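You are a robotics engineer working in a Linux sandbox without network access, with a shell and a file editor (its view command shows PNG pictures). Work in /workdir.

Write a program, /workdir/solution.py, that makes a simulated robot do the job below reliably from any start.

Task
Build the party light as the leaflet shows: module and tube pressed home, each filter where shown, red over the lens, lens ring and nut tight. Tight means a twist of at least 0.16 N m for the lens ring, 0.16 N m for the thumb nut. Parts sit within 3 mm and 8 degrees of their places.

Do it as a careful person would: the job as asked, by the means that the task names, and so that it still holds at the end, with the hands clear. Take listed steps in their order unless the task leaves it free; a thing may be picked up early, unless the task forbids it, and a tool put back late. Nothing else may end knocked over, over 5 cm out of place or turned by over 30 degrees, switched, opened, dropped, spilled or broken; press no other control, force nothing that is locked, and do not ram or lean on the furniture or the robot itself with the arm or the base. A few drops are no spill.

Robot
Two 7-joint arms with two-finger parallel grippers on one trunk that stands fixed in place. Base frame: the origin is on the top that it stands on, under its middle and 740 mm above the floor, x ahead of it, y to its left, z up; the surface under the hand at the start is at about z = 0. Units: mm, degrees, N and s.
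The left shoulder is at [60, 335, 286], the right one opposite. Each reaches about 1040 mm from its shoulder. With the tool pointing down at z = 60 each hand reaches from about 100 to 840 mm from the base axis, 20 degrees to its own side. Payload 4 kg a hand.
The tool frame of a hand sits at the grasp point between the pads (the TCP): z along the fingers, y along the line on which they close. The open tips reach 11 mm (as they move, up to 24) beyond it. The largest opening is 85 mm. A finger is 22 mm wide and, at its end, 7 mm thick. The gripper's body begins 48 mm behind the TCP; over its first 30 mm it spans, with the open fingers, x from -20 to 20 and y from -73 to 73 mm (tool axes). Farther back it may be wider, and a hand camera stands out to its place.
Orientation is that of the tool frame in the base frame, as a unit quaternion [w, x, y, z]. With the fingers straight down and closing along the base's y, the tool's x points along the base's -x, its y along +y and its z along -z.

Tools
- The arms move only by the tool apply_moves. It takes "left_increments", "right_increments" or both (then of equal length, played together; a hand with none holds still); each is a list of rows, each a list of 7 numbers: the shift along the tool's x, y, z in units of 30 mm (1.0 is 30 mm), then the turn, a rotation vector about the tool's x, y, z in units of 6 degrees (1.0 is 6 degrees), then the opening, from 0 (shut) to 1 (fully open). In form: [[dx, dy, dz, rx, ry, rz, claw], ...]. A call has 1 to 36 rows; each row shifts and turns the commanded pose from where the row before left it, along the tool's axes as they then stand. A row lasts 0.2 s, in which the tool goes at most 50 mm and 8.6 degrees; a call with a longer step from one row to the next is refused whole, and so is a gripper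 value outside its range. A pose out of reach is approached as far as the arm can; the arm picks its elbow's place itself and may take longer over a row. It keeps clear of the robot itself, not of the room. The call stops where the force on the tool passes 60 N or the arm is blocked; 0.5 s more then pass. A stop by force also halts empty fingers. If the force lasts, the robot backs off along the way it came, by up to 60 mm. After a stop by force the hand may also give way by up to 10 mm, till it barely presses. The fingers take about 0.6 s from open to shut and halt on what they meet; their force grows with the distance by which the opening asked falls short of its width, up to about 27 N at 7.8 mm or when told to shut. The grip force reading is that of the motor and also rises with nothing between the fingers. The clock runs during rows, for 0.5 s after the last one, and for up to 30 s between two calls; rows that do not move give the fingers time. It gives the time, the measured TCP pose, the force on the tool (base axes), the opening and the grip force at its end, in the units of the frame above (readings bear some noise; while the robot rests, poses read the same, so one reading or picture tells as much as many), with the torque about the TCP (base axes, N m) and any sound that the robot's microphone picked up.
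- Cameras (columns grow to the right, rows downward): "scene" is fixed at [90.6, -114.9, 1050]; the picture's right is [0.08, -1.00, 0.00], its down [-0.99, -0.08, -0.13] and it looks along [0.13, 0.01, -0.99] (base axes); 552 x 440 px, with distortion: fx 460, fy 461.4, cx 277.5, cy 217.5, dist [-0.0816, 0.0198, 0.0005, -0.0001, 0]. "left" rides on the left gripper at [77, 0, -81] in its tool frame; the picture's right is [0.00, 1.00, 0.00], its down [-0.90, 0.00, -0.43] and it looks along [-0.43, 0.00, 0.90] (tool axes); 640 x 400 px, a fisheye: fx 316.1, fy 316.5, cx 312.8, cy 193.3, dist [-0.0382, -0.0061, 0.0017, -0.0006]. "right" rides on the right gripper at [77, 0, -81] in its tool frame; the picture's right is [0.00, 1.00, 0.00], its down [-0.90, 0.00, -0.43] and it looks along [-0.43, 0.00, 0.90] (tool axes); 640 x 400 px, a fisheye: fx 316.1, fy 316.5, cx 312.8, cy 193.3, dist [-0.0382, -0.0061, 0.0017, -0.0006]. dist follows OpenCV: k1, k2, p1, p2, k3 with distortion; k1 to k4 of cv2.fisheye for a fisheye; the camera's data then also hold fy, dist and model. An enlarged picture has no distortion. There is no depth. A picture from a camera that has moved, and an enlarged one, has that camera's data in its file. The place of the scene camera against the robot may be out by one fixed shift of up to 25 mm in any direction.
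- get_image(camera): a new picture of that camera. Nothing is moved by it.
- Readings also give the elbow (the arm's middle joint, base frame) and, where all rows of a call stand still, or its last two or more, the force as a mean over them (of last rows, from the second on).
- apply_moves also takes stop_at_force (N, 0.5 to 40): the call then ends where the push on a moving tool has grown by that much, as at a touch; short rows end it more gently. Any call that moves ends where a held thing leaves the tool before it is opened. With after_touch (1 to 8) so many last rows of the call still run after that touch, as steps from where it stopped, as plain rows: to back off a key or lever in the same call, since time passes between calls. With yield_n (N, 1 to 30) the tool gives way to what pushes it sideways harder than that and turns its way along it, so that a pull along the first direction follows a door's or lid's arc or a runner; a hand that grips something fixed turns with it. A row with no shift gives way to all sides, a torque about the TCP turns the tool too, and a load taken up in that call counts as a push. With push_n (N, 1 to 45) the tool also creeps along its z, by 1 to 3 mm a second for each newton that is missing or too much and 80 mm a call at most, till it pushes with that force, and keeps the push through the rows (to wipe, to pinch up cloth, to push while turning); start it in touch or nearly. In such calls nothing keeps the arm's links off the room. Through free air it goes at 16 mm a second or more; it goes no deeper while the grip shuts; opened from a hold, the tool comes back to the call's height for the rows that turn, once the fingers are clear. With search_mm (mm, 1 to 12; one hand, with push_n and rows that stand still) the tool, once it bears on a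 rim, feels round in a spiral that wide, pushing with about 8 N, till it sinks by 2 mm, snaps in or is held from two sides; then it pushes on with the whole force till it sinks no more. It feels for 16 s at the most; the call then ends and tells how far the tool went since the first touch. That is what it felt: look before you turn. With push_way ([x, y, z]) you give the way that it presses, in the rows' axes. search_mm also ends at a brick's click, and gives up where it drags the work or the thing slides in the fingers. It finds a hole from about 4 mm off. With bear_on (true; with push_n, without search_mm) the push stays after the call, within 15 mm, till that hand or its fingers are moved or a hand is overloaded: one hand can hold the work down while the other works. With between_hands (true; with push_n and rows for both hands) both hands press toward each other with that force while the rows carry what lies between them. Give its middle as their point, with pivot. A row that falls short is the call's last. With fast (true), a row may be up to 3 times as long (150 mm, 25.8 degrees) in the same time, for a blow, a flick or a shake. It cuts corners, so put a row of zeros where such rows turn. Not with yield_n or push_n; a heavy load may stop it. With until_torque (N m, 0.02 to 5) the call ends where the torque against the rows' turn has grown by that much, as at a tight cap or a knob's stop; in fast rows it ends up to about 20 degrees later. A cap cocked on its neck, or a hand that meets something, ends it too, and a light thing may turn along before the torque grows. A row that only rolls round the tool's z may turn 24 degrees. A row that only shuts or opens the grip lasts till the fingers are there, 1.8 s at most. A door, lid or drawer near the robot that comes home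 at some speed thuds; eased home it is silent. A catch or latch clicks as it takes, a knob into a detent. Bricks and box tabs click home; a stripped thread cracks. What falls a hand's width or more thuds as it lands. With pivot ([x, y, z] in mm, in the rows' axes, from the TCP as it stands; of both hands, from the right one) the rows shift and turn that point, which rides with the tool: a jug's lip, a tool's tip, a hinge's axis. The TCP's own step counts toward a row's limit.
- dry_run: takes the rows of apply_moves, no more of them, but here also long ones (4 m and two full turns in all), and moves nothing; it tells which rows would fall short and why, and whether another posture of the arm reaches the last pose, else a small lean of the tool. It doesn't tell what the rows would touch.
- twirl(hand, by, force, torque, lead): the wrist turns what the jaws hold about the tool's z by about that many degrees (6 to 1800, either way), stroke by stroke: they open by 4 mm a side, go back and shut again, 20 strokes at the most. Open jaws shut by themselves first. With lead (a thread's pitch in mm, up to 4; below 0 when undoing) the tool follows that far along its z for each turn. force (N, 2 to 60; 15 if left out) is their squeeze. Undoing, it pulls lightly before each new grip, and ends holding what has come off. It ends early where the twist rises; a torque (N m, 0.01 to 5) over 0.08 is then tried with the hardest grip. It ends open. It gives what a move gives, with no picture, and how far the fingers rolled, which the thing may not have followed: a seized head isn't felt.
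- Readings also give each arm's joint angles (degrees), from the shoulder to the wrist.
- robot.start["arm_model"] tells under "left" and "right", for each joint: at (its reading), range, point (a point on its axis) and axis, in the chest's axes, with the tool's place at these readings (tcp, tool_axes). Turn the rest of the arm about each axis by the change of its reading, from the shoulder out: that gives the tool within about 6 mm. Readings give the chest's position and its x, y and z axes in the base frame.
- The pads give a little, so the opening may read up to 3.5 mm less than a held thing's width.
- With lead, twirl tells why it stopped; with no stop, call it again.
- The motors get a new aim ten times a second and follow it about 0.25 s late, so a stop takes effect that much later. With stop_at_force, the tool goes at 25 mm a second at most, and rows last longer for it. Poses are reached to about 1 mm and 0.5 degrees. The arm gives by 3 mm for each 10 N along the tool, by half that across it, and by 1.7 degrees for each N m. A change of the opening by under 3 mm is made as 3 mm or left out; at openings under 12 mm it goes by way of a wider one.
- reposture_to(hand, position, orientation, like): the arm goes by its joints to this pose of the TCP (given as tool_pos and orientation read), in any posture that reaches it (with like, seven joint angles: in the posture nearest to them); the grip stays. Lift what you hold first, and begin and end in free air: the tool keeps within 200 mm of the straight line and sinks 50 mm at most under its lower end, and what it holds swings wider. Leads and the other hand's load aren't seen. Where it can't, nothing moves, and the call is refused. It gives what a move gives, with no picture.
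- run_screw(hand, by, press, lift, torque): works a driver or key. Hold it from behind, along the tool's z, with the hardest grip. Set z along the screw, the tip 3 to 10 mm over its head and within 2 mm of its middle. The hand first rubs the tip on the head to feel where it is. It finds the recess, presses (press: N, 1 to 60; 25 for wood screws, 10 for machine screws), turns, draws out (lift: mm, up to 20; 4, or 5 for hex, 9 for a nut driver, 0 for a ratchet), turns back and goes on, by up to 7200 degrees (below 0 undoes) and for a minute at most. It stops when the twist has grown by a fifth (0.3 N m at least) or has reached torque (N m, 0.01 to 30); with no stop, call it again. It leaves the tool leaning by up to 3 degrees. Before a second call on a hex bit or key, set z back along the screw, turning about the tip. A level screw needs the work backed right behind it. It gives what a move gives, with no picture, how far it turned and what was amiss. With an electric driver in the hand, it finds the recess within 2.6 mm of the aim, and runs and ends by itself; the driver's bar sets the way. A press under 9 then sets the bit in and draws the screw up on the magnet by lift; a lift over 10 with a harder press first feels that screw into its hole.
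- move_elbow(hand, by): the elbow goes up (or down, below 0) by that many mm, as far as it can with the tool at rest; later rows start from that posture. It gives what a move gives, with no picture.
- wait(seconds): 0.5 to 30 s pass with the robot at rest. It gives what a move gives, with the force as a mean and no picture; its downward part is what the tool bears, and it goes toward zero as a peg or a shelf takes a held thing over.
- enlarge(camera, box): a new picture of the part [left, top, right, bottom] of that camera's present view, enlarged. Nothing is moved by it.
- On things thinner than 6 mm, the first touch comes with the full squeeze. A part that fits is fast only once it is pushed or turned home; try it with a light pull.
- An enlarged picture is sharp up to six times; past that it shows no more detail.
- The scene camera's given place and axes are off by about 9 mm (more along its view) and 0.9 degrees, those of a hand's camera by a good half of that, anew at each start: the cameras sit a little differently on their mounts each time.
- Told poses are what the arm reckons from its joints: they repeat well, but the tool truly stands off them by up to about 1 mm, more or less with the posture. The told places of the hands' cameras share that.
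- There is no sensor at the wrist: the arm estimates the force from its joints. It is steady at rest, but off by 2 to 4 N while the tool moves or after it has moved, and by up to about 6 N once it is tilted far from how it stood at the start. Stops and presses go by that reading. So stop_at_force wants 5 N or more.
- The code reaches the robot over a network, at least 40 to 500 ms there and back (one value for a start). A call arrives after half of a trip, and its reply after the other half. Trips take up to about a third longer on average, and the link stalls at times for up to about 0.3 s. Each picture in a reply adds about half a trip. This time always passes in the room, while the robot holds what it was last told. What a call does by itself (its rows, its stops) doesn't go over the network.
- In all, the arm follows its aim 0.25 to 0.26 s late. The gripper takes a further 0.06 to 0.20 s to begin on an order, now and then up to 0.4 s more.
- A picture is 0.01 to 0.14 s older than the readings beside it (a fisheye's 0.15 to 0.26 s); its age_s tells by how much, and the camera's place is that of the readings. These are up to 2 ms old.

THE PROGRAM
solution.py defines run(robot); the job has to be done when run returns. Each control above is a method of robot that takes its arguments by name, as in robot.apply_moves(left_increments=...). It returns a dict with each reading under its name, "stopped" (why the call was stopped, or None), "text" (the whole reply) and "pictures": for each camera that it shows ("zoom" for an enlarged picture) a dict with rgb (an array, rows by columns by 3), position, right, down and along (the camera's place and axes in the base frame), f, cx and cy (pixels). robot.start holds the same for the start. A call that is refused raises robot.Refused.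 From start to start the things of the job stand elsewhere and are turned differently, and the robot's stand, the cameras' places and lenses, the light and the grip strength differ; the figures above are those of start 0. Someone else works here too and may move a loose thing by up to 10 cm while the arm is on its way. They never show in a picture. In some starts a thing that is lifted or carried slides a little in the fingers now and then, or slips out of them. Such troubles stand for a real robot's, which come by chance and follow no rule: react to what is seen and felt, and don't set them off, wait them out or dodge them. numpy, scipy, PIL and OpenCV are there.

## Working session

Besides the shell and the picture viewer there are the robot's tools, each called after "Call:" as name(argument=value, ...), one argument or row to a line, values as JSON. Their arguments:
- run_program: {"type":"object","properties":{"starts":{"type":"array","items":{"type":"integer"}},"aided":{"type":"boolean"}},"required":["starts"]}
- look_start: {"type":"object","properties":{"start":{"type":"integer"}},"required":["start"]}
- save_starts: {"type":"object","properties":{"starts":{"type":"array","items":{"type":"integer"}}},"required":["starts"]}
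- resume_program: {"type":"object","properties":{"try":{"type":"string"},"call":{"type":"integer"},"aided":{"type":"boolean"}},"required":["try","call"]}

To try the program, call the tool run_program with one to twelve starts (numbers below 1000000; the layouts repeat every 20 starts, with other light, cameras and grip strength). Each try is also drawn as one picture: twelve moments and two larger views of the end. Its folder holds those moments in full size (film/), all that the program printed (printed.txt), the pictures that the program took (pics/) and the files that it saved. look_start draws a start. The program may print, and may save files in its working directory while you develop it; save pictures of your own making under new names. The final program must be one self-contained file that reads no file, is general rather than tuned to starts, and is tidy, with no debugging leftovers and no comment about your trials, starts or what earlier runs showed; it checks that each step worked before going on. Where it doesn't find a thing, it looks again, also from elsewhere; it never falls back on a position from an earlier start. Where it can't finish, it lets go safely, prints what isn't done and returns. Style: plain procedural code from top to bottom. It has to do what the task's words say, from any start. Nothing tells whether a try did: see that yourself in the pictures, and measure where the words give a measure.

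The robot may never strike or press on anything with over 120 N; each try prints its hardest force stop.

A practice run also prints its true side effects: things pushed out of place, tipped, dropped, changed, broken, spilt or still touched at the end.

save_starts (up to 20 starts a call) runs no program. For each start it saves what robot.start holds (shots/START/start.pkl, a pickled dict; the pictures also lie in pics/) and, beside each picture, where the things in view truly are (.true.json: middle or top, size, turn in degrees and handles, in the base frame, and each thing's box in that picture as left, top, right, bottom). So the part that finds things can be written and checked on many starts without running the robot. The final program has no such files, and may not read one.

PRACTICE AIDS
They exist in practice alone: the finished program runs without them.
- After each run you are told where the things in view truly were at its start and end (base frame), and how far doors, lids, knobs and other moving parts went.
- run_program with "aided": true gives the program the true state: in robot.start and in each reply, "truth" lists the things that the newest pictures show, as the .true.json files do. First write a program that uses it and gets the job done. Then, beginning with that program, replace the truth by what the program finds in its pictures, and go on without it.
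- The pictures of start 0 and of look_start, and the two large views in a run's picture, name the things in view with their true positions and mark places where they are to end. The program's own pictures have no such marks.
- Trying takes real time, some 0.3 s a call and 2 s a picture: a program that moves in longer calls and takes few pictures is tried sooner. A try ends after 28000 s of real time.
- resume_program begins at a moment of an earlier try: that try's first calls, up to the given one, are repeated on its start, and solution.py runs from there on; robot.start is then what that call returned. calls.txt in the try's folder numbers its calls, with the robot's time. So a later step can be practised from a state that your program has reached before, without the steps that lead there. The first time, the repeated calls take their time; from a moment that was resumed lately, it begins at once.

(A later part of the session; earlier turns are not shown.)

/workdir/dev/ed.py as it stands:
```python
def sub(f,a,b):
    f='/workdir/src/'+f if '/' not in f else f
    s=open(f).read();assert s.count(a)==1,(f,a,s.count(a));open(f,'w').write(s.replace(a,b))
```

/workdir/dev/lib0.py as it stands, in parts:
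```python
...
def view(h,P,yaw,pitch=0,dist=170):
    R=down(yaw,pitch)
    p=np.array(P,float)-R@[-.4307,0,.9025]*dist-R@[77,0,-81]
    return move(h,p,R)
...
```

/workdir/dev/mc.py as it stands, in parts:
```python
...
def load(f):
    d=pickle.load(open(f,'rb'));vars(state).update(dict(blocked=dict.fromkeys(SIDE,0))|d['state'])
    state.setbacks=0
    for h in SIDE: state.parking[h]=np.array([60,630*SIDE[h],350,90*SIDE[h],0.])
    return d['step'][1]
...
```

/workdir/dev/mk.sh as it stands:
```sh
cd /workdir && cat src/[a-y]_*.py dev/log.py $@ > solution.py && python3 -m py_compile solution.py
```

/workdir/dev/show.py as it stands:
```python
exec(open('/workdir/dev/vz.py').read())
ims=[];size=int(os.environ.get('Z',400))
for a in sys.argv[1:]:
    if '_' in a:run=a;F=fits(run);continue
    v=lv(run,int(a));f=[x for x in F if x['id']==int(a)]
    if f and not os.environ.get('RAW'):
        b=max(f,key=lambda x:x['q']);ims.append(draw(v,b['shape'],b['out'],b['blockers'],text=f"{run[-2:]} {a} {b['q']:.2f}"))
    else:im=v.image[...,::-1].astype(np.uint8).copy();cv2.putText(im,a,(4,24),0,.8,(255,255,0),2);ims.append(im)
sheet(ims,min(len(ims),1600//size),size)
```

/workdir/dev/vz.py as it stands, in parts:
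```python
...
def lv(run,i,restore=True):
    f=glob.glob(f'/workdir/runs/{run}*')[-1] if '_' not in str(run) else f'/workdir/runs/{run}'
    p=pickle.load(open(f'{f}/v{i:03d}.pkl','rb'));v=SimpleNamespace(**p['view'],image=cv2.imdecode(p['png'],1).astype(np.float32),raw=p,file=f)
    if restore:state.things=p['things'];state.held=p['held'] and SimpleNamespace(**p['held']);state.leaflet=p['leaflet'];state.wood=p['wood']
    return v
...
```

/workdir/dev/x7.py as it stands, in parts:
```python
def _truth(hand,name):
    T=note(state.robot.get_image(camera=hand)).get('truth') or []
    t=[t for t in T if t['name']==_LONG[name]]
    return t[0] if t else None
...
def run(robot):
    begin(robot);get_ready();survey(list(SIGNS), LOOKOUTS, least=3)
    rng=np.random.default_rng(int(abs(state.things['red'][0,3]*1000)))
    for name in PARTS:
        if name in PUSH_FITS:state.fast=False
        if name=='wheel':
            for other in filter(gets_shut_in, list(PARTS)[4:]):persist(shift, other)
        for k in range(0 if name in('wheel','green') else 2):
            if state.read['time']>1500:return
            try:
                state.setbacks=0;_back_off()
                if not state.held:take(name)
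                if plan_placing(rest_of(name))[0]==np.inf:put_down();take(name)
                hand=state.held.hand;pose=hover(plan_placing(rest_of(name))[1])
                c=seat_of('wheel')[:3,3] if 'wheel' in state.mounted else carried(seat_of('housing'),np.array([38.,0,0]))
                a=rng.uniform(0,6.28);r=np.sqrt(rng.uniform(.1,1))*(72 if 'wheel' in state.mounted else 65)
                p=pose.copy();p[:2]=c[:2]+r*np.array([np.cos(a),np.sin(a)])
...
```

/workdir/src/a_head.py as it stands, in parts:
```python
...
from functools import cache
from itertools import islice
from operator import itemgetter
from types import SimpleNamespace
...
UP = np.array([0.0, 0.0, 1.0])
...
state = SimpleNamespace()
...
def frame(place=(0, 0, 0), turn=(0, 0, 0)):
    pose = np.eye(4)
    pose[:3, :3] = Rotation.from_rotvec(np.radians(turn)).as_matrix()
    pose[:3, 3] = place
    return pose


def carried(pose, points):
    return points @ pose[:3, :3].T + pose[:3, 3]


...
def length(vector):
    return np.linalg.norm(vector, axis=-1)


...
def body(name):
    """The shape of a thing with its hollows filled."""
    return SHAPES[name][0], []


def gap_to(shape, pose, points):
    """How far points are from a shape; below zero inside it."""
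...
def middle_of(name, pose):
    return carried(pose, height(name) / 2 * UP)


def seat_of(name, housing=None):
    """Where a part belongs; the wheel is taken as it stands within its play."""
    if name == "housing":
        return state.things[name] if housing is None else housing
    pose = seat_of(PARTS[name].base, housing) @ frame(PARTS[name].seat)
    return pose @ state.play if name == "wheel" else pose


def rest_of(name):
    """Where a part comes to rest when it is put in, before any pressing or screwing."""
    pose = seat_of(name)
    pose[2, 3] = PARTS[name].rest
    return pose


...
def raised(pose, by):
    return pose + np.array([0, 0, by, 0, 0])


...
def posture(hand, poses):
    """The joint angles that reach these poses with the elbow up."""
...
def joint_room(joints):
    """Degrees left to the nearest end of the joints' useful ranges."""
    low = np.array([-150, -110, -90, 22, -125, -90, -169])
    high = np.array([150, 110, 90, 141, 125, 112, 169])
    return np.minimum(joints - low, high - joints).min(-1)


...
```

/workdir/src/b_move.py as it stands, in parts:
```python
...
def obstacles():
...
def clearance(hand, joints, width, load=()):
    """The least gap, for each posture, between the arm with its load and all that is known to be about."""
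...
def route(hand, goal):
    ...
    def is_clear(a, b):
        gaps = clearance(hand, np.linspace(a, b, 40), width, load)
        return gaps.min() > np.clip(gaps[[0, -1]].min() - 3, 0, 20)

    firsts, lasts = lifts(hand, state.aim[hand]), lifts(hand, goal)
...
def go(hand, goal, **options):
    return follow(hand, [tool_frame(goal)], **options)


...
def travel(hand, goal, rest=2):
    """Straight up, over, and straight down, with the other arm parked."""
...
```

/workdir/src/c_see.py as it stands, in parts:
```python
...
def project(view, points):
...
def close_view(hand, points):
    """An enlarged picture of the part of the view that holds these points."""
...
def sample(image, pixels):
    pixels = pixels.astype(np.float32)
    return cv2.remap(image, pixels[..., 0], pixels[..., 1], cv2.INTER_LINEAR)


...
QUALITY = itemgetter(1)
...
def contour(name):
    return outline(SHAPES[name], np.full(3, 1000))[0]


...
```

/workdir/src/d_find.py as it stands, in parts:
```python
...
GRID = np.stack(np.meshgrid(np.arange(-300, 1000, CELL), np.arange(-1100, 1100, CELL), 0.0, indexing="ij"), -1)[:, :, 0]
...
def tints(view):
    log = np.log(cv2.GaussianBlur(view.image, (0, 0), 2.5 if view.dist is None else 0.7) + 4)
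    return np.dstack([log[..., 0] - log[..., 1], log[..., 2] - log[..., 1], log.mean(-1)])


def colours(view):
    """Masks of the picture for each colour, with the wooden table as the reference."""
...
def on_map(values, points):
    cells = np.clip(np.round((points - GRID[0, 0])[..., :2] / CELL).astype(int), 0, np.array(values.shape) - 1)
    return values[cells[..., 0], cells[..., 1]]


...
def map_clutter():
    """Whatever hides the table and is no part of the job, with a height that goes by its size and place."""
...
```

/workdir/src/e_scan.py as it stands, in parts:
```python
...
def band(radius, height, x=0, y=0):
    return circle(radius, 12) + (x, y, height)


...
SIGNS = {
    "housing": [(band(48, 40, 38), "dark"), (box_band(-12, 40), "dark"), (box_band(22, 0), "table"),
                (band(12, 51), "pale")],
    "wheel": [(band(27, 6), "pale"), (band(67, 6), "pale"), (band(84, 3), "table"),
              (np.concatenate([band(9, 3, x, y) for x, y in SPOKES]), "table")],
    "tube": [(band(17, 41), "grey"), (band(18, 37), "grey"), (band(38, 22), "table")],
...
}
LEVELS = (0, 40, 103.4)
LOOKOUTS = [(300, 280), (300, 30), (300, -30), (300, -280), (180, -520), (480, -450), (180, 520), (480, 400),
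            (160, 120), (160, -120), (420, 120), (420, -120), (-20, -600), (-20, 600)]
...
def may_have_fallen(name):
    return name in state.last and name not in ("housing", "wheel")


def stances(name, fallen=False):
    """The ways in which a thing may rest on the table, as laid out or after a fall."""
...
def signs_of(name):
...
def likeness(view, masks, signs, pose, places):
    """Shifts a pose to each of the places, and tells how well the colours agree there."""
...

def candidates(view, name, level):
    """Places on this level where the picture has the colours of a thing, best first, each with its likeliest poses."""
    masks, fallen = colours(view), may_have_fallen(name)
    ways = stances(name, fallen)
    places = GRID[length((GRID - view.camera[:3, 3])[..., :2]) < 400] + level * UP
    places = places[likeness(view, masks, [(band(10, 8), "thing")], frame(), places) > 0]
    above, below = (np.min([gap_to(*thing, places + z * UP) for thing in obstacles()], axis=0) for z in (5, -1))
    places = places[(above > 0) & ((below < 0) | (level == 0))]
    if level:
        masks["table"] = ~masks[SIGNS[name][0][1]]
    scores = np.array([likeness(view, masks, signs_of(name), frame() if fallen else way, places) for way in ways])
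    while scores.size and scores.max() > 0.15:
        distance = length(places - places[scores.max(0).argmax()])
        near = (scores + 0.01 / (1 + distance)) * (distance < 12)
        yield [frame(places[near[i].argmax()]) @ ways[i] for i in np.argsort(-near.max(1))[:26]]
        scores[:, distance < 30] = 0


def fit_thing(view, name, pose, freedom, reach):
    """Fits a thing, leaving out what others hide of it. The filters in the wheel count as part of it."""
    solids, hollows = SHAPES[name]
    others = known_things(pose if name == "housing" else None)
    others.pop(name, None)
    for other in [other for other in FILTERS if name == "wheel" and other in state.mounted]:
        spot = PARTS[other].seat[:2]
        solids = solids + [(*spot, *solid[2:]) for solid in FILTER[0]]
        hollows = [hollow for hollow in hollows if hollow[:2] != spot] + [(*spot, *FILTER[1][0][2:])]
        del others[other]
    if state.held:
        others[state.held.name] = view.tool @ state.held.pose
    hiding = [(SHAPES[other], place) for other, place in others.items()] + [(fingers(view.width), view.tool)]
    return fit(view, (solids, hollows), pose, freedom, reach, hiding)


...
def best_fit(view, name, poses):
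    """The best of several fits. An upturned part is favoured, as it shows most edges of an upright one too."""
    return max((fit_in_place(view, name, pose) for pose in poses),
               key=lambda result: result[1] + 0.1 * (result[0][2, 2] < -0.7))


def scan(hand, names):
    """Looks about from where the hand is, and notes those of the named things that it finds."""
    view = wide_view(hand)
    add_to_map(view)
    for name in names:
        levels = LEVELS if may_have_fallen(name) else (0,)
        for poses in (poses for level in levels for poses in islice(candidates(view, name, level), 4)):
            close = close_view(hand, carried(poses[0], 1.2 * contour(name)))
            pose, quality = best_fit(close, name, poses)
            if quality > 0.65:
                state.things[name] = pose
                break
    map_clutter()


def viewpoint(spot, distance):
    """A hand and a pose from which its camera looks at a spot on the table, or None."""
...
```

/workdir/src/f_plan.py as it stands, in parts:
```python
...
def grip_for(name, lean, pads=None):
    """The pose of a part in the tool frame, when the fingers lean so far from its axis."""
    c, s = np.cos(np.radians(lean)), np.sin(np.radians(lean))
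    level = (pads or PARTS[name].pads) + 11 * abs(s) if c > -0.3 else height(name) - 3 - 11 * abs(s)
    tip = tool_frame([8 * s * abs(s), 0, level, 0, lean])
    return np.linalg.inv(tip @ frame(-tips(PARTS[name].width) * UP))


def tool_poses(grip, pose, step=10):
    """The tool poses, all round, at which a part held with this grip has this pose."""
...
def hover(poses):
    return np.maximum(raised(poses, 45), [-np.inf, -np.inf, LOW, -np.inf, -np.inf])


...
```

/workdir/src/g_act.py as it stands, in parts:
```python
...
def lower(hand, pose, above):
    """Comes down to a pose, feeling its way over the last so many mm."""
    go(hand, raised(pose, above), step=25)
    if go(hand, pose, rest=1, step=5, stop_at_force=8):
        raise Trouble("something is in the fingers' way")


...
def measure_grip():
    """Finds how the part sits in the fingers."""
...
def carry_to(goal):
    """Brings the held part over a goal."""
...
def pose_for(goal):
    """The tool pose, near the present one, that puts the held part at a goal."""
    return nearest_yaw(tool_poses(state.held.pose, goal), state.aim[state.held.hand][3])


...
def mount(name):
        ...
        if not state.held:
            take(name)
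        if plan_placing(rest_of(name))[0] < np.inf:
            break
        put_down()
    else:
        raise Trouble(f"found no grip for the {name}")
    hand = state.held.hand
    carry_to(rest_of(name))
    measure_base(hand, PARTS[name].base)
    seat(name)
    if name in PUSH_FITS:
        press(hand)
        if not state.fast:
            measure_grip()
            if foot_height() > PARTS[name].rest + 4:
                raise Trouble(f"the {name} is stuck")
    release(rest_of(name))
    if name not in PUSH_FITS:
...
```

```bash
cd /workdir; python3 - <<'E'
exec(open('/workdir/dev/ed.py').read())
sub('b_move.py','''        return gaps.min() > np.clip(gaps[[0, -1]].min() - 3, 0, 20)
''','''        needed = np.minimum(np.maximum.accumulate(gaps) - 3, np.clip(gaps[-1] - 3, 0, 20))
        return gaps[-1] > 0 and np.all(gaps > np.minimum(needed, max(gaps[0] - 3, 0)))
''')
E
grep -n "def put_down" -A14 src/g_act.py; grep -n "def carry_to" -A10 src/g_act.py
```

```text
124:def put_down():
125-    """Sets the held part on a free spot of the table."""
126-    hand, station = state.held.hand, way_station(state.held.name)
127-    if station is None:
128-        raise Trouble(f"no place to put the {state.held.name} down")
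129-    state.space[length((GRID - station[:3, 3])[..., :2]) < 50] = 0
130-    carry_to(station)
131-    pose = pose_for(station)
132-    go(hand, hover(pose))
133-    lower(hand, raised(pose, 8), 32)
134-    go(hand, raised(pose, -1), step=1.5, stop_at_force=6)
135-    release(station)
136-
137-
138-def fetch(name):
100:def carry_to(goal):
101-    """Brings the held part over a goal."""
102-    cost, pose = plan_placing(goal)
103-    if cost == np.inf:
104-        raise Trouble(f"cannot put the {state.held.name} there with this grip")
105-    travel(state.held.hand, hover(pose), rest=3)
106-    measure_grip()
107-
108-
109-def pose_for(goal):
110-    """The tool pose, near the present one, that puts the held part at a goal."""
```

```bash
cd /workdir; python3 - <<'E'
exec(open('/workdir/dev/ed.py').read())
sub('b_move.py','''        needed = np.minimum(np.maximum.accumulate(gaps) - 3, np.clip(gaps[-1] - 3, 0, 20))
        return gaps[-1] > 0 and np.all(gaps > np.minimum(needed, max(gaps[0] - 3, 0)))
''','''        margin = np.clip(gaps[[0, -1]].min() - 3, 0, 20)
        return gaps[-1] > 0 and np.all(gaps > np.minimum(np.maximum.accumulate(gaps) - 3, margin))
''')
sub('g_act.py','''    travel(state.held.hand, hover(pose), rest=3)
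    measure_grip()
''','''    travel(state.held.hand, hover(pose), rest=3)
''')
sub('g_act.py','''    carry_to(station)
    pose = pose_for(station)
    go(hand, hover(pose))
    lower(hand, raised(pose, 8), 32)
    go(hand, raised(pose, -1), step=1.5, stop_at_force=6)
''','''    carry_to(station)
    with suppress(Trouble):
        measure_grip()
    pose = pose_for(station)
    go(hand, hover(pose))
    go(hand, raised(pose, 35), step=25)
    go(hand, raised(pose, -2), step=2, stop_at_force=7)
''')
sub('g_act.py','''    carry_to(rest_of(name))
''','''    carry_to(rest_of(name))
    measure_grip()
''')
sub('e_scan.py','''    if level:
        masks["table"] = ~masks[SIGNS[name][0][1]]
''','''    if level and len(places):
        tint = tints(view)
        other = length(tint - np.median(sample(tint, project(view, places[None]))[0], axis=0)) > 0.3
        masks |= dict.fromkeys(("pale", "grey", "dark"), other)
        masks["table"] |= ~masks[SIGNS[name][0][1]]
''')
E
cat > dev/g2.py <<'E'
exec(open('/workdir/dev/vz.py').read())
import re
R=sys.argv[1]
for f in sorted(glob.glob(f'/workdir/runs/{R}_start*/log.txt')):
    run=f.split('/')[-2]
    for l in open(f):
        m=re.search(r'DROP (\w+) views (\d+) (\d+) (\[.*?\]) (\d+) \[(.*?),',l)
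        if not m or float(m[6])<20:continue
        n=m[1];c=np.array(eval(m[4]));v=lv(run,int(m[2]));state.mounted=v.raw['mounted'];state.play=v.raw['play'];state.coming=[];state.last={n:frame()};state.things.pop(n,None)
        out=[];t0=time.time()
        for level in LEVELS:
            out.append([int(length((middle_of(n,ps[0])-c))) for ps in islice(candidates(v,n,level),6)])
        z=lv(run,int(m[3]));state.things.pop(n,None);good=[ps for level in LEVELS for ps in islice(candidates(v,n,level),6) if length(middle_of(n,ps[0])-c)<22]
        res=''
        if good:
            P,q=best_fit(z,n,good[0]);res=(middle_of(n,P)-c).round(1),round(P[2,2]),round(q,2)
        print(run,n,m[5],m[6],out,res,'%.0fs'%(time.time()-t0),flush=True)
E
python3 dev/g2.py 049
```

```text
049_start12 module 0 40.0 [[186, 331, 356, 164, 225, 308], [4, 67, 126, 81, 218, 125], [170, 143, 400, 105, 357, 149]] (array([-1.2,  0.1, -0.5]), 1, np.float64(0.95)) 3s
049_start12 module 90 37.0 [[297, 329, 302, 188, 229, 220], [7, 46, 75, 170, 121, 124], [136, 392, 183, 125, 176, 333]] (array([-1.8,  0. , -0.6]), 0, np.float64(0.9)) 3s
049_start12 tube 0 40.0 [[206, 204, 222, 225, 251, 264], [16, 145, 105, 104, 40, 102], [262, 236, 299, 249, 282]] (array([4.2, 2.5, 0. ]), -1, np.float64(0.37)) 7s
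049_start12 tube 90 33.0 [[195, 224, 328, 313, 197, 293], [117, 4, 142, 99, 33, 99], [164, 151, 125, 110, 401, 345]] (array([-0.5,  0.8, -1. ]), 0, np.float64(0.85)) 8s
049_start12 ring 0 40.0 [[222, 395, 216, 376, 323, 293], [82, 2, 134, 133, 77, 82], [218, 248, 266, 306, 208]] (array([ 0.2, -0.1,  0. ]), 1, np.float64(0.95)) 4s
049_start2 tube 0 40.0 [[185, 361, 216, 156, 256, 261], [143, 118, 5, 100, 49, 109], [338, 249, 321, 294]] (array([0. , 0.3, 0. ]), 1, np.float64(0.69)) 7s
049_start2 tube 0 40.0 [[224, 207, 206, 235, 131, 230], [2, 139, 67, 127, 118, 89], [344, 318, 269, 355]] (array([-1.7,  0.1,  0. ]), 1, np.float64(0.7)) 8s
049_start2 ring 180 40.0 [[384, 250, 219, 207, 193, 323], [1, 108, 170, 131, 146, 59], [270, 307, 301]] (array([-1.5,  0.3,  0. ]), -1, np.float64(0.87)) 4s
049_start3 tube 0 40.0 [[205, 271, 199, 281, 403, 314], [146, 95, 6, 124, 136, 126], [258, 191, 203, 151]] (array([-0.3,  0. ,  0. ]), 1, np.float64(0.68)) 8s
049_start3 ring 180 40.0 [[261, 40, 225, 158, 290, 111], [2, 151, 179, 100, 152, 109], [421, 320, 406, 391]] (array([-0.4, -0.6,  0. ]), -1, np.float64(0.87)) 4s
049_start5 tube 0 40.0 [[232, 300, 218, 264, 251, 195], [94, 1, 132, 116, 47, 92], [258, 297, 316, 344, 329, 284]] (array([ 1. , -0.1,  0. ]), 1, np.float64(0.71)) 7s
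049_start5 tube 0 40.0 [[222, 211, 188, 264, 239, 252], [121, 148, 3, 109, 132, 140], [348, 268, 321, 253, 365]] (array([ 1.7, -0.1,  0. ]), 1, np.float64(0.69)) 8s
049_start8 module 0 40.0 [[292, 262, 371, 323, 234, 335], [109, 4, 186, 64, 100, 44], [262, 244, 330, 214, 223]] (array([ 3.2, -0.5, -0.5]), 1, np.float64(1.0)) 3s
049_start8 module 0 40.0 [[293, 264, 183, 380, 361, 324], [3, 112, 188, 61, 109, 130], [339, 246, 211, 255, 214]] (array([ 2.4,  0.3, -0.5]), 1, np.float64(1.0)) 3s
049_start8 tube 0 40.0 [[410, 188, 192, 299, 310, 352], [99, 102, 85, 93, 13, 85], [276, 286, 277, 298, 247, 246]] (array([2.7, 0.2, 0. ]), -1, np.float64(0.57)) 10s
```

```bash
cd /workdir; python3 - <<'E'
s=open('src/e_scan.py').read()
a=s.index('def candidates(');b=s.index('def fit_thing(')
s=s[:a]+'''def surfaces(view, name):
    """The places in view on which a thing may rest, each set with the colour masks that apply there."""
    masks, tint = colours(view), tints(view)
    table = GRID[length((GRID - view.camera[:3, 3])[..., :2]) < 400]
    yield table[likeness(view, masks, [(band(10, 8), "thing")], frame(), table) > 0], masks
    for base, top in (("housing", 40), ("wheel", 103.4)):
        if may_have_fallen(name) and base in ("housing", *state.mounted):
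            places = table[gap_to(body(base), seat_of(base), table + (top - 1) * UP) < 0] + top * UP
            if len(places):
                other = length(tint - np.median(sample(tint, project(view, places[None]))[0], axis=0)) > 0.3
                masks = masks | dict.fromkeys(("pale", "grey", "dark"), other)
                yield places, masks | {"table": masks["table"] | ~masks[SIGNS[name][0][1]]}


def candidates(view, name):
    """Places where the picture has the colours of a thing, best first, each with its likeliest poses."""
    fallen = may_have_fallen(name)
    ways = stances(name, fallen)
    for places, masks in surfaces(view, name):
        places = places[np.min([gap_to(*thing, places + 5 * UP) for thing in obstacles()], axis=0) > 0]
        scores = np.array([likeness(view, masks, signs_of(name), frame() if fallen else way, places) for way in ways])
        for _ in range(4):
            if scores.max(initial=0) > 0.15:
                distance = length(places - places[scores.max(0).argmax()])
                near = (scores + 0.01 / (1 + distance)) * (distance < 12)
                yield [frame(places[near[i].argmax()]) @ ways[i] for i in np.argsort(-near.max(1))[:26]]
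                scores[:, distance < 30] = 0


'''+s[b:]
a=s.index('        levels = LEVELS');b=s.index('    map_clutter()\n\n\ndef viewpoint')
s=s[:a]+'''        best = None, 0.65
        for poses in candidates(view, name):
            close = close_view(hand, carried(poses[0], 1.2 * contour(name)))
            best = max(best, best_fit(close, name, poses), key=QUALITY)
            if best[1] > 0.8:
                break
        if best[0] is not None:
            state.things[name] = best[0]
'''+s[b:]
s=s.replace('LEVELS = (0, 40, 103.4)\n','')
open('src/e_scan.py','w').write(s)
exec(open('/workdir/dev/ed.py').read())
sub('a_head.py','from itertools import islice\n','')
E
grep -h "fit .* housing" runs/04[68]_*/log.txt | awk '{print $NF}' | sort -n | awk '{a[NR]=$1}END{print a[1],a[int(NR*.05)],a[int(NR*.5)]}'
python3 - <<'E'
import re,glob
# qualities of the fits in the first survey, accepted and rejected
import collections
acc=collections.defaultdict(list)
for f in sorted(glob.glob('/workdir/runs/04[68]_start*/log.txt')):
    for l in open(f):
        if 'STEP' in l:break
        m=re.search(r'fit (\d+) (\w+) .* q (\S+)',l)
        if m:acc[(f,m[1],m[2])].append(float(m[3]))
by=collections.defaultdict(list)
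for (f,i,n),q in acc.items():by[n].append(max(q))
for n,q in by.items():print(n,sorted(q))
E
sed -i "s/for k in range(0 if name in('wheel','green') else 2):/for k in range(0 if name in('wheel',) else 3):/; s/    for name in PARTS:/    for name in list(PARTS)[3:]:/; s/state.read\['time'\]>1500/state.read['time']>2200/" dev/x7.py; sed -i 's/^def _truth/_LIMIT=2600\ndef _truth/' dev/x7.py; sh dev/mk.sh dev/x7.py
```

```text
0.40 0.41 0.76
housing [0.4, 0.48, 0.58, 0.76, 0.81, 0.81, 0.84, 0.84, 0.85, 0.86, 0.86, 0.86, 0.86, 0.88, 0.88, 0.88, 0.89, 0.89, 0.89, 0.89, 0.89, 0.9, 0.9, 0.92, 0.92, 0.93, 0.94]
tube [0.41, 0.41, 0.45, 0.46, 0.47, 0.51, 0.54, 0.56, 0.57, 0.6, 0.62, 0.64, 0.69, 0.7, 0.76, 0.78, 0.79, 0.79, 0.8, 0.83, 0.83, 0.83, 0.83, 0.84, 0.84, 0.84, 0.85, 0.85, 0.85, 0.87, 0.87, 0.88, 0.9, 0.92, 0.94, 0.94]
ring [0.83, 0.86, 0.86, 0.88, 0.91, 0.91, 0.94, 0.94, 0.94, 0.94, 0.95, 0.95, 0.95, 0.95, 0.95, 0.95, 0.96, 0.96, 0.96, 0.97, 0.97, 0.99, 1.0, 1.0]
module [0.6, 0.78, 0.81, 0.82, 0.82, 0.82, 0.84, 0.84, 0.85, 0.86, 0.87, 0.87, 0.88, 0.88, 0.88, 0.88, 0.89, 0.89, 0.89, 0.89, 0.9, 0.92, 0.95, 0.96, 0.97]
nut [0.46, 0.83, 0.86, 0.86, 0.91, 0.91, 0.92, 0.92, 0.93, 0.93, 0.93, 0.95, 0.95, 0.96, 0.96, 0.96, 0.97, 0.97, 0.97, 0.97, 0.98, 0.98, 0.99, 0.99, 1.0]
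filter [0.42, 0.69, 0.88, 0.9, 0.91, 0.91, 0.91, 0.91, 0.91, 0.92, 0.92, 0.92, 0.92, 0.93, 0.93, 0.93, 0.93, 0.93, 0.93, 0.93, 0.93, 0.93, 0.93, 0.94, 0.94, 0.94, 0.94, 0.94, 0.94, 0.94, 0.94, 0.94, 0.94, 0.95, 0.95, 0.95, 0.95, 0.95, 0.95, 0.95, 0.95, 0.95, 0.95, 0.95, 0.95, 0.95, 0.95, 0.95, 0.95, 0.95, 0.95, 0.95, 0.95, 0.96, 0.96, 0.96, 0.96, 0.96, 0.96, 0.96, 0.96, 0.96, 0.96, 0.96, 0.96, 0.96, 0.96, 0.96, 0.96, 0.97, 0.97, 0.97, 0.97, 0.97, 0.97, 0.97, 0.97, 0.97, 0.97, 0.97, 0.97, 0.97, 0.98, 0.98, 0.98, 0.98, 0.98, 0.98, 0.98, 0.98, 0.98, 0.98, 0.98, 0.98, 0.99, 0.99, 1.0]
wheel [0.91, 0.92, 0.95, 0.95, 0.95, 0.96, 0.96, 0.96, 0.96, 0.96, 0.96, 0.96, 0.97, 0.97, 0.97, 0.97, 0.97, 0.97, 0.98, 0.98, 0.98, 0.98, 0.99, 0.99]
```

Call:
run_program(
  starts=[2,3,6,13],
  aided=true,
)

```text
start 2: the program ran to its end; ended at 479 s after 237 calls; force stops 0; side effects: light yellow is still touched; picture: runs/050_start2/film.png
truly, at the start (base frame, mm): party light housing middle [343.0, 38.0, 66.0], turned -17.0 degrees; filter wheel middle [419.0, -200.0, 12.0], turned 178.0 degrees; red filter middle [474.0, -89.0, 9.0], turned -119.0 degrees; green filter middle [364.0, 233.0, 9.0], turned -106.0 degrees; blue filter middle [150.0, -318.0, 9.0], turned -30.0 degrees; yellow filter middle [159.0, -139.0, 9.0], turned 6.0 degrees; led module middle [399.0, 298.0, 12.0], turned -87.0 degrees; lens tube middle [286.0, -92.0, 21.0], turned -71.0 degrees; lens ring middle [204.0, 88.0, 8.0], turned 78.0 degrees; thumb nut middle [210.0, -41.0, 8.0], turned -14.0 degrees; leaflet middle [609.0, 20.0, 133.0], turned -90.0 degrees; lamp holder block middle [245.0, 170.0, 8.0], turned -90.0 degrees
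truly, at the end (base frame, mm): party light housing middle [343.0, 38.0, 66.0], turned -17.0 degrees; filter wheel middle [354.0, 34.0, 109.0], turned -107.0 degrees; red filter middle [307.0, 49.0, 106.0], turned 76.0 degrees; green filter middle [364.0, 233.0, 9.0], turned -106.0 degrees; blue filter middle [150.0, -318.0, 9.0], turned -30.0 degrees; yellow filter middle [61.0, -5.0, 28.0], turned -72.0 degrees; led module middle [399.0, 298.0, 12.0], turned -87.0 degrees; lens tube middle [286.0, -92.0, 21.0], turned -71.0 degrees; lens ring middle [204.0, 88.0, 8.0], turned 78.0 degrees; thumb nut middle [210.0, -41.0, 8.0], turned -14.0 degrees; lamp holder block middle [245.0, 170.0, 8.0], turned -90.0 degrees; end cap middle [-220.0, 314.0, 20.0], turned 0.0 degrees
red 0 [103.0, 120.0] found [-1.1  0.2 -0.1]
red 0 [103.0, 120.0] found [-1.7  0.3  0.9]
red 0 [103.0, 120.0] found [-0.5  0.6 -0.1]
yellow 0 [103.0, 120.0] found [-1.4 -0.  -0.1]
yellow 90 [-4.0, 36.0] found None
failed yellow the right arm stopped: out of reach
Setback: the right arm stopped: out of reach
Setback: the right arm stopped: out of reach
Setback: the right arm stopped: out of reach
Setback: the right arm stopped: out of reach
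Setback: the right arm stopped: out of reach
Setback: the right arm stopped: out of reach
Setback: the right arm stopped: out of reach
ABORT []

start 3: the program ran to its end; ended at 247 s after 109 calls; force stops 0; side effects: none; picture: runs/050_start3/film.png
truly, at the start (base frame, mm): party light housing middle [386.0, 161.0, 66.0], turned -13.0 degrees; filter wheel middle [414.0, -161.0, 12.0], turned -135.0 degrees; red filter middle [154.0, -241.0, 9.0], turned -24.0 degrees; green filter middle [356.0, 279.0, 9.0], turned 48.0 degrees; blue filter middle [248.0, 15.0, 9.0], turned -103.0 degrees; yellow filter middle [219.0, 131.0, 9.0], turned 174.0 degrees; led module middle [451.0, 395.0, 12.0], turned -64.0 degrees; lens tube middle [314.0, 392.0, 21.0], turned 149.0 degrees; lens ring middle [427.0, 314.0, 8.0], turned -143.0 degrees; thumb nut middle [216.0, 201.0, 8.0], turned -120.0 degrees; leaflet middle [609.0, 179.0, 133.0], turned -89.0 degrees; lamp holder block middle [245.0, 270.0, 8.0], turned -90.0 degrees; pitch knob middle [405.0, -300.0, 9.0], turned -90.0 degrees; volume knob middle [435.0, -340.0, 9.0], turned -90.0 degrees
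truly, at the end (base frame, mm): party light housing middle [386.0, 161.0, 66.0], turned -13.0 degrees; filter wheel middle [398.0, 159.0, 109.0], turned 77.0 degrees; red filter middle [4.0, -333.0, 16.0], turned 40.0 degrees; green filter middle [356.0, 279.0, 9.0], turned 48.0 degrees; yellow filter middle [219.0, 131.0, 9.0], turned 174.0 degrees; led module middle [451.0, 395.0, 12.0], turned -64.0 degrees; lens tube middle [314.0, 392.0, 21.0], turned 149.0 degrees; lens ring middle [427.0, 314.0, 8.0], turned -143.0 degrees; thumb nut middle [216.0, 201.0, 8.0], turned -120.0 degrees; platter middle [303.0, -385.0, 20.0], turned -90.0 degrees
red 90 [-2.0, 34.0] found None
failed red cannot reach the red
failed red cannot reach the red
Setback: cannot reach the red
Setback: cannot reach the red
Setback: cannot reach the red
Setback: cannot reach the red
Setback: cannot reach the red
Setback: cannot reach the red
Setback: cannot reach the red
ABORT []

start 6: the program ran to its end; ended at 588 s after 274 calls; force stops 0; side effects: none; picture: runs/050_start6/film.png
truly, at the start (base frame, mm): party light housing middle [197.0, 32.0, 66.0], turned -7.0 degrees; filter wheel middle [372.0, -267.0, 12.0], turned 87.0 degrees; red filter middle [143.0, -260.0, 9.0], turned 121.0 degrees; green filter middle [63.0, 146.0, 9.0], turned 105.0 degrees; blue filter middle [276.0, -99.0, 9.0], turned -149.0 degrees; yellow filter middle [394.0, -6.0, 9.0], turned -109.0 degrees; led module middle [324.0, 173.0, 12.0], turned -36.0 degrees; lens tube middle [306.0, 270.0, 21.0], turned -110.0 degrees; lens ring middle [423.0, 91.0, 8.0], turned -113.0 degrees; thumb nut middle [333.0, -29.0, 8.0], turned 59.0 degrees; leaflet middle [603.0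, 66.0, 133.0], turned -94.0 degrees; pitch knob middle [405.0, -400.0, 9.0], turned -90.0 degrees; lamp holder block middle [245.0, 170.0, 8.0], turned -90.0 degrees; volume knob middle [435.0, -440.0, 9.0], turned -90.0 degrees; platter middle [303.0, -485.0, 20.0], turned -90.0 degrees; idler wheel middle [440.0, -500.0, 8.0], turned -90.0 degrees
truly, at the end (base frame, mm): party light housing middle [197.0, 32.0, 66.0], turned -7.0 degrees; filter wheel middle [209.0, 31.0, 109.0], turned -97.0 degrees; red filter middle [160.0, 37.0, 106.0], turned -86.0 degrees; green filter middle [62.0, 148.0, 9.0], turned 105.0 degrees; blue filter middle [276.0, -99.0, 9.0], turned -149.0 degrees; yellow filter middle [-90.0, 607.0, 9.0], turned -88.0 degrees; led module middle [324.0, 173.0, 12.0], turned -36.0 degrees; lens tube middle [306.0, 270.0, 21.0], turned -110.0 degrees; lens ring middle [423.0, 91.0, 8.0], turned -113.0 degrees; thumb nut middle [333.0, -29.0, 8.0], turned 59.0 degrees; handle stem middle [-222.0, 426.0, 17.0], turned 65.0 degrees; foam grip middle [-220.0, 370.0, 20.0], turned -87.0 degrees; handle parts holder middle [-220.0, 370.0, 8.0], turned 0.0 degrees; turntable plinth middle [320.0, -740.0, 29.0], turned -90.0 degrees; leaflet middle [-370.0, 774.0, 133.0], turned 0.0 degrees; platter middle [303.0, -485.0, 20.0], turned -90.0 degrees
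Setback: the right arm stopped: stopped in row 8 (right hand): the held thing left the tool; the commanded pose is now the measured one
red 0 [0.0, 17.0] found [ 0.1 -0.2 -0.5]
red 0 [103.0, 120.0] found [0.7 0.8 0.9]
red 0 [103.0, 120.0] found [-0.4 -0.5 -0.1]
yellow 0 [103.0, 120.0] found [-0.6 -0.2 -0.1]
yellow 0 [103.0, 120.0] found [ 0.7 -0.1 -0.1]
yellow 0 [0.0, 17.0] found None
Setback: cannot reach the yellow
Setback: cannot reach the yellow
Setback: cannot reach the yellow
Setback: cannot reach the yellow
Setback: cannot reach the yellow
Setback: cannot reach the yellow
Setback: cannot reach the yellow
ABORT []

start 13: the program ran to its end; ended at 751 s after 321 calls; force stops 0; side effects: light red is still touched; picture: runs/050_start13/film.png
truly, at the start (base frame, mm): party light housing middle [277.0, -82.0, 66.0], turned 91.0 degrees; filter wheel middle [311.0, -266.0, 12.0], turned 90.0 degrees; red filter middle [430.0, -10.0, 9.0], turned 152.0 degrees; green filter middle [374.0, 34.0, 9.0], turned 166.0 degrees; blue filter middle [153.0, -31.0, 9.0], turned -26.0 degrees; yellow filter middle [133.0, -279.0, 9.0], turned 27.0 degrees; led module middle [273.0, 224.0, 12.0], turned -66.0 degrees; lens tube middle [291.0, 88.0, 21.0], turned -139.0 degrees; lens ring middle [90.0, 202.0, 8.0], turned 98.0 degrees; thumb nut middle [354.0, 182.0, 8.0], turned 30.0 degrees; leaflet middle [570.0, -58.0, 133.0], turned -91.0 degrees; lamp holder block middle [195.0, 70.0, 8.0], turned -90.0 degrees
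truly, at the end (base frame, mm): party light housing middle [277.0, -82.0, 66.0], turned 91.0 degrees; filter wheel middle [277.0, -71.0, 109.0], turned 91.0 degrees; red filter middle [58.0, 5.0, 12.0], turned -174.0 degrees; green filter middle [374.0, 34.0, 9.0], turned 166.0 degrees; blue filter middle [153.0, -31.0, 9.0], turned -26.0 degrees; yellow filter middle [133.0, -279.0, 9.0], turned 27.0 degrees; led module middle [273.0, 224.0, 12.0], turned -66.0 degrees; lens tube middle [291.0, 88.0, 21.0], turned -139.0 degrees; lens ring middle [90.0, 202.0, 8.0], turned 98.0 degrees; thumb nut middle [354.0, 182.0, 8.0], turned 30.0 degrees; lamp holder block middle [195.0, 70.0, 8.0], turned -90.0 degrees; end cap middle [-270.0, 214.0, 20.0], turned 0.0 degrees; foam grip middle [-270.0, 270.0, 20.0], turned -87.0 degrees; handle parts holder middle [-270.0, 270.0, 8.0], turned 0.0 degrees
red 86 [-7.0, 39.0] found None
failed red cannot find the red
failed red the right arm stopped: out of reach
Setback: cannot find the red
Setback: the red is not where it was
Setback: the red is not where it was
Setback: the red is not where it was
Setback: the right arm stopped: out of reach
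Setback: the right arm stopped: out of reach
Setback: the right arm stopped: out of reach
ABORT []
```

```bash
cd /workdir; grep -A28 "DROP yellow.*90 \[" runs/050_start2/log.txt | cut -c1-260; tail -12 runs/050_start2/log.txt | cut -c1-260; echo; tail -22 runs/050_start13/log.txt | cut -c1-260; echo; tail -42 runs/050_start6/log.txt | head -22| cut -c1-200
```

```text
 421.0 DROP yellow views 63 64 [58.0, -5.0, 16.0] 90 [-4.0, 36.0] local [-220.1 -126.3   16. ] found None None
 421.0 back_off
 431.4 find yellow
 431.4 survey
 431.4 travel right [129.7  81.6 316.1  50.4   0. ]
 431.4 park left
 431.4 travel left [ 60. 630. 350.  90.   0.]
 450.3 scan right
 450.3   fit 69 filter [50.1 -7.7 15.6] moved [ 5.2 -0.8  0. ] [0.  0.  2.7] q 0.80
 450.3   fit 69 filter [51.5 -8.9 15.6] moved [5.5 0.9 0. ] [ 0.  0. -5.] q 0.48
 450.3   fit 69 filter [71.9 -0.8 15.6] moved [4.8 0.3 0. ] [0.  0.  2.5] q 0.47
 450.3 pick yellow right [ 79.6   1.7  29.5  17.7 -35. ]
 456.2 travel right [ 79.6   1.7  99.5  17.7 -35. ]
 459.9   truth yellow ([58.0, -5.0, 16.0], -72.0, 90, [-4.0, 36.0])
 459.9   fit 70 filter [49.8 -8.3 15.6] moved [-0.3 -0.6  0. ] [-0. -0.  0.] q 0.88
 465.8    ! ["right hand out of reach, approached as far as the arm can: row 1 (row 1: the arm would meet the robot's body; "]
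 465.8 pick TROUBLE the right arm stopped: out of reach
 465.8 FAILED yellow the right arm stopped: out of reach
 465.8 STEP mount yellow call 224
 465.8 mount yellow
 465.8 travel right [355.7  85.9 190.  -17.5  55. ]
 466.7    ! ["right hand out of reach, approached as far as the arm can: row 1 (row 1: the arm would meet the robot's body; "]
 466.7 travel TROUBLE the right arm stopped: out of reach
 466.7 back_off
 467.5    ! ["right hand out of reach, approached as far as the arm can: row 1 (row 1: the arm would meet the robot's body; "]
 467.5 mount yellow
 467.5 travel right [357.9  90.1 190.  322.5  55. ]
 468.4    ! ["right hand out of reach, approached as far as the arm can: row 1 (row 1: the arm would meet the robot's body; "]
 468.4 travel TROUBLE the right arm stopped: out of reach
 475.1    ! ["right hand out of reach, approached as far as the arm can: row 1 (row 1: the arm would meet the robot's body; "]
 475.1 mount yellow
 475.1 put_down
 475.1 travel right [271.8 253.2 190.  149.9  55. ]
 477.1    ! ["right hand out of reach, approached as far as the arm can: row 1 (row 1: the arm would meet the robot's body; "]
 477.1 travel TROUBLE the right arm stopped: out of reach
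 477.1 back_off
 478.0    ! ["right hand out of reach, approached as far as the arm can: row 1 (row 1: the arm would meet the robot's body; "]
 478.0 mount yellow
 478.0 travel right [369.3  68.3 190.   92.5  55. ]
 478.8    ! ["right hand out of reach, approached as far as the arm can: row 1 (row 1: the arm would meet the robot's body; "]
 478.8 travel TROUBLE the right arm stopped: out of reach

 711.0   fit 82 filter [59.8  0.5  0. ] moved [-4.2 -7.5  0. ] [0. 0. 0.] q 0.81
 711.0 pick red right [ 71.6   0.5  33.6 180.   40. ]
 716.2 travel right [ 71.6   0.5 103.6 180.   40. ]
 716.2 park left
 716.2 travel left [ 60. 630. 350.  90.   0.]
 738.2   truth red ([60.0, 0.0, 9.0], -173.0, 0, [0.0, 17.0])
 738.2   fit 83 filter [64.  6.  0.] moved [4.2 5.6 0. ] [0. 0. 0.] q 0.59
 745.4    ! ["right hand out of reach, approached as far as the arm can: row 1 (row 1: the arm would meet the robot's body; "]
 745.4 pick TROUBLE the right arm stopped: out of reach
 745.4 back_off
 746.3    ! ["right hand out of reach, approached as far as the arm can: row 1 (row 1: the arm would meet the robot's body; "]
 746.3 mount red
 746.3 put_down
 746.3 travel right [ 345.8 -270.1  190.   120.1   40. ]
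 748.5    ! ["right hand out of reach, approached as far as the arm can: row 1 (row 1: the arm would meet the robot's body; "]
 748.5 travel TROUBLE the right arm stopped: out of reach
 748.5 back_off
 749.5    ! ["right hand out of reach, approached as far as the arm can: row 1 (row 1: the arm would meet the robot's body; "]
 749.5 mount red
 749.5 travel right [ 267.8 -114.6  190.   -29.2   40. ]
 750.5    ! ["right hand out of reach, approached as far as the arm can: row 1 (row 1: the arm would meet the robot's body; "]
 750.5 travel TROUBLE the right arm stopped: out of reach

 500.6 travel right [206.7  -5.1 205.4  50.    0. ]
 503.9   truth yellow ([206.0, -5.0, 112.0], 52.0, 0, [103.0, 120.0])
 503.9   fit 69 filter [206.4  -5.  103.4] moved [-0.2  0.1  0. ] [0. 0. 0.] q 0.97
 510.6 travel right [156.9  58.  190.   83.1   0.2]
 518.1 travel left [146.2  87.9 334.  -70.4  25. ]
 518.1 park right
 518.1 travel right [  60. -630.  350.  -90.    0.]
 539.2 scan left
 539.2 DROP yellow views 70 71 [-90.0, 607.0, 9.0] 0 [0.0, 17.0] local [-317.1  535.1    9. ] found None None
 539.2 STEP mount yellow call 261
 539.2 mount yellow
 539.2 find yellow
 539.2 survey
 539.2 travel left [-74.9 579.1 334.  118.4  25. ]
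 559.7 scan left
 559.7   fit 76 filter [-90.3 607.8   0. ] moved [-6.3 -8.2  0. ] [0. 0. 0.] q 0.96
 559.7 fetch yellow
 559.7 fetch TROUBLE cannot reach the yellow
 559.7 back_off
 568.1 mount yellow
 568.1 fetch yellow
 568.1 fetch TROUBLE cannot reach the yellow
```

```bash
cd /workdir; grep -n "DROP" runs/050_*/log.txt | grep -v "\[103" | cut -c1-220; ls runs/050_start2/v*.pkl | tail -1;  ls runs/050_start13/v*.pkl | tail -1; ls runs/050_start3/v*.pkl | tail -1; ls runs/050_start6/v*.pkl | tail -1
```

```text
runs/050_start13/log.txt:102: 195.1 DROP red views 26 27 [41.0, 44.0, 16.0] 86 [-7.0, 39.0] local [167.1 235.   16. ] found None None
runs/050_start2/log.txt:179: 421.0 DROP yellow views 63 64 [58.0, -5.0, 16.0] 90 [-4.0, 36.0] local [-220.1 -126.3   16. ] found None None
runs/050_start3/log.txt:84: 194.4 DROP red views 30 31 [4.0, -333.0, 16.0] 90 [-2.0, 34.0] local [-228.3 -565.    16. ] found None None
runs/050_start6/log.txt:104: 211.6 DROP red views 29 30 [86.0, 125.0, 9.0] 0 [0.0, 17.0] local [-83.2  78.4   9. ] found [ 0.1 -0.2 -0.5] 1
runs/050_start6/log.txt:206: 539.2 DROP yellow views 70 71 [-90.0, 607.0, 9.0] 0 [0.0, 17.0] local [-317.1  535.1    9. ] found None None
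runs/050_start2/v070.pkl
runs/050_start13/v083.pkl
runs/050_start3/v035.pkl
runs/050_start6/v076.pkl
```

```bash
cd /workdir; RAW=1 Z=520 python3 dev/show.py 050_start2 70 050_start13 83 050_start3 35 050_start6 72 76; python3 - <<'E'
import sys;sys.path.insert(0,'/workdir/dev')
from mc import *
load('/workdir/runs/050_start6/s_mount_yellow.pkl')
P=frame((-90.3,607.8,0));state.things['yellow']=P
print([ (on_map(s,P[:3,3]),t) for s,t in state.clutter], state.leaflet[:3,3])
for lean in (-40,-20,0,20,40):
    poses=tool_poses(grip_for('yellow',lean),P);j=posture('left',poses);r=np.minimum(joint_room(j),joint_room(posture('left',hover(poses))))
    c=clearance('left',j,43.6);print(lean,r.max(),c[r>2].max() if (r>2).any() else None)
E
```

```text
[(np.float64(0.0), 20), (np.float64(0.0), 60), (np.float64(733.3539391044409), 280)] [500.  72.   0.]
-40 32.8249816709843 -18.0
-20 30.991695124141955 -18.0
0 10.147845803728472 -18.0
20 17.43740232043615 -18.0
40 6.55018186458571 -18.0
```

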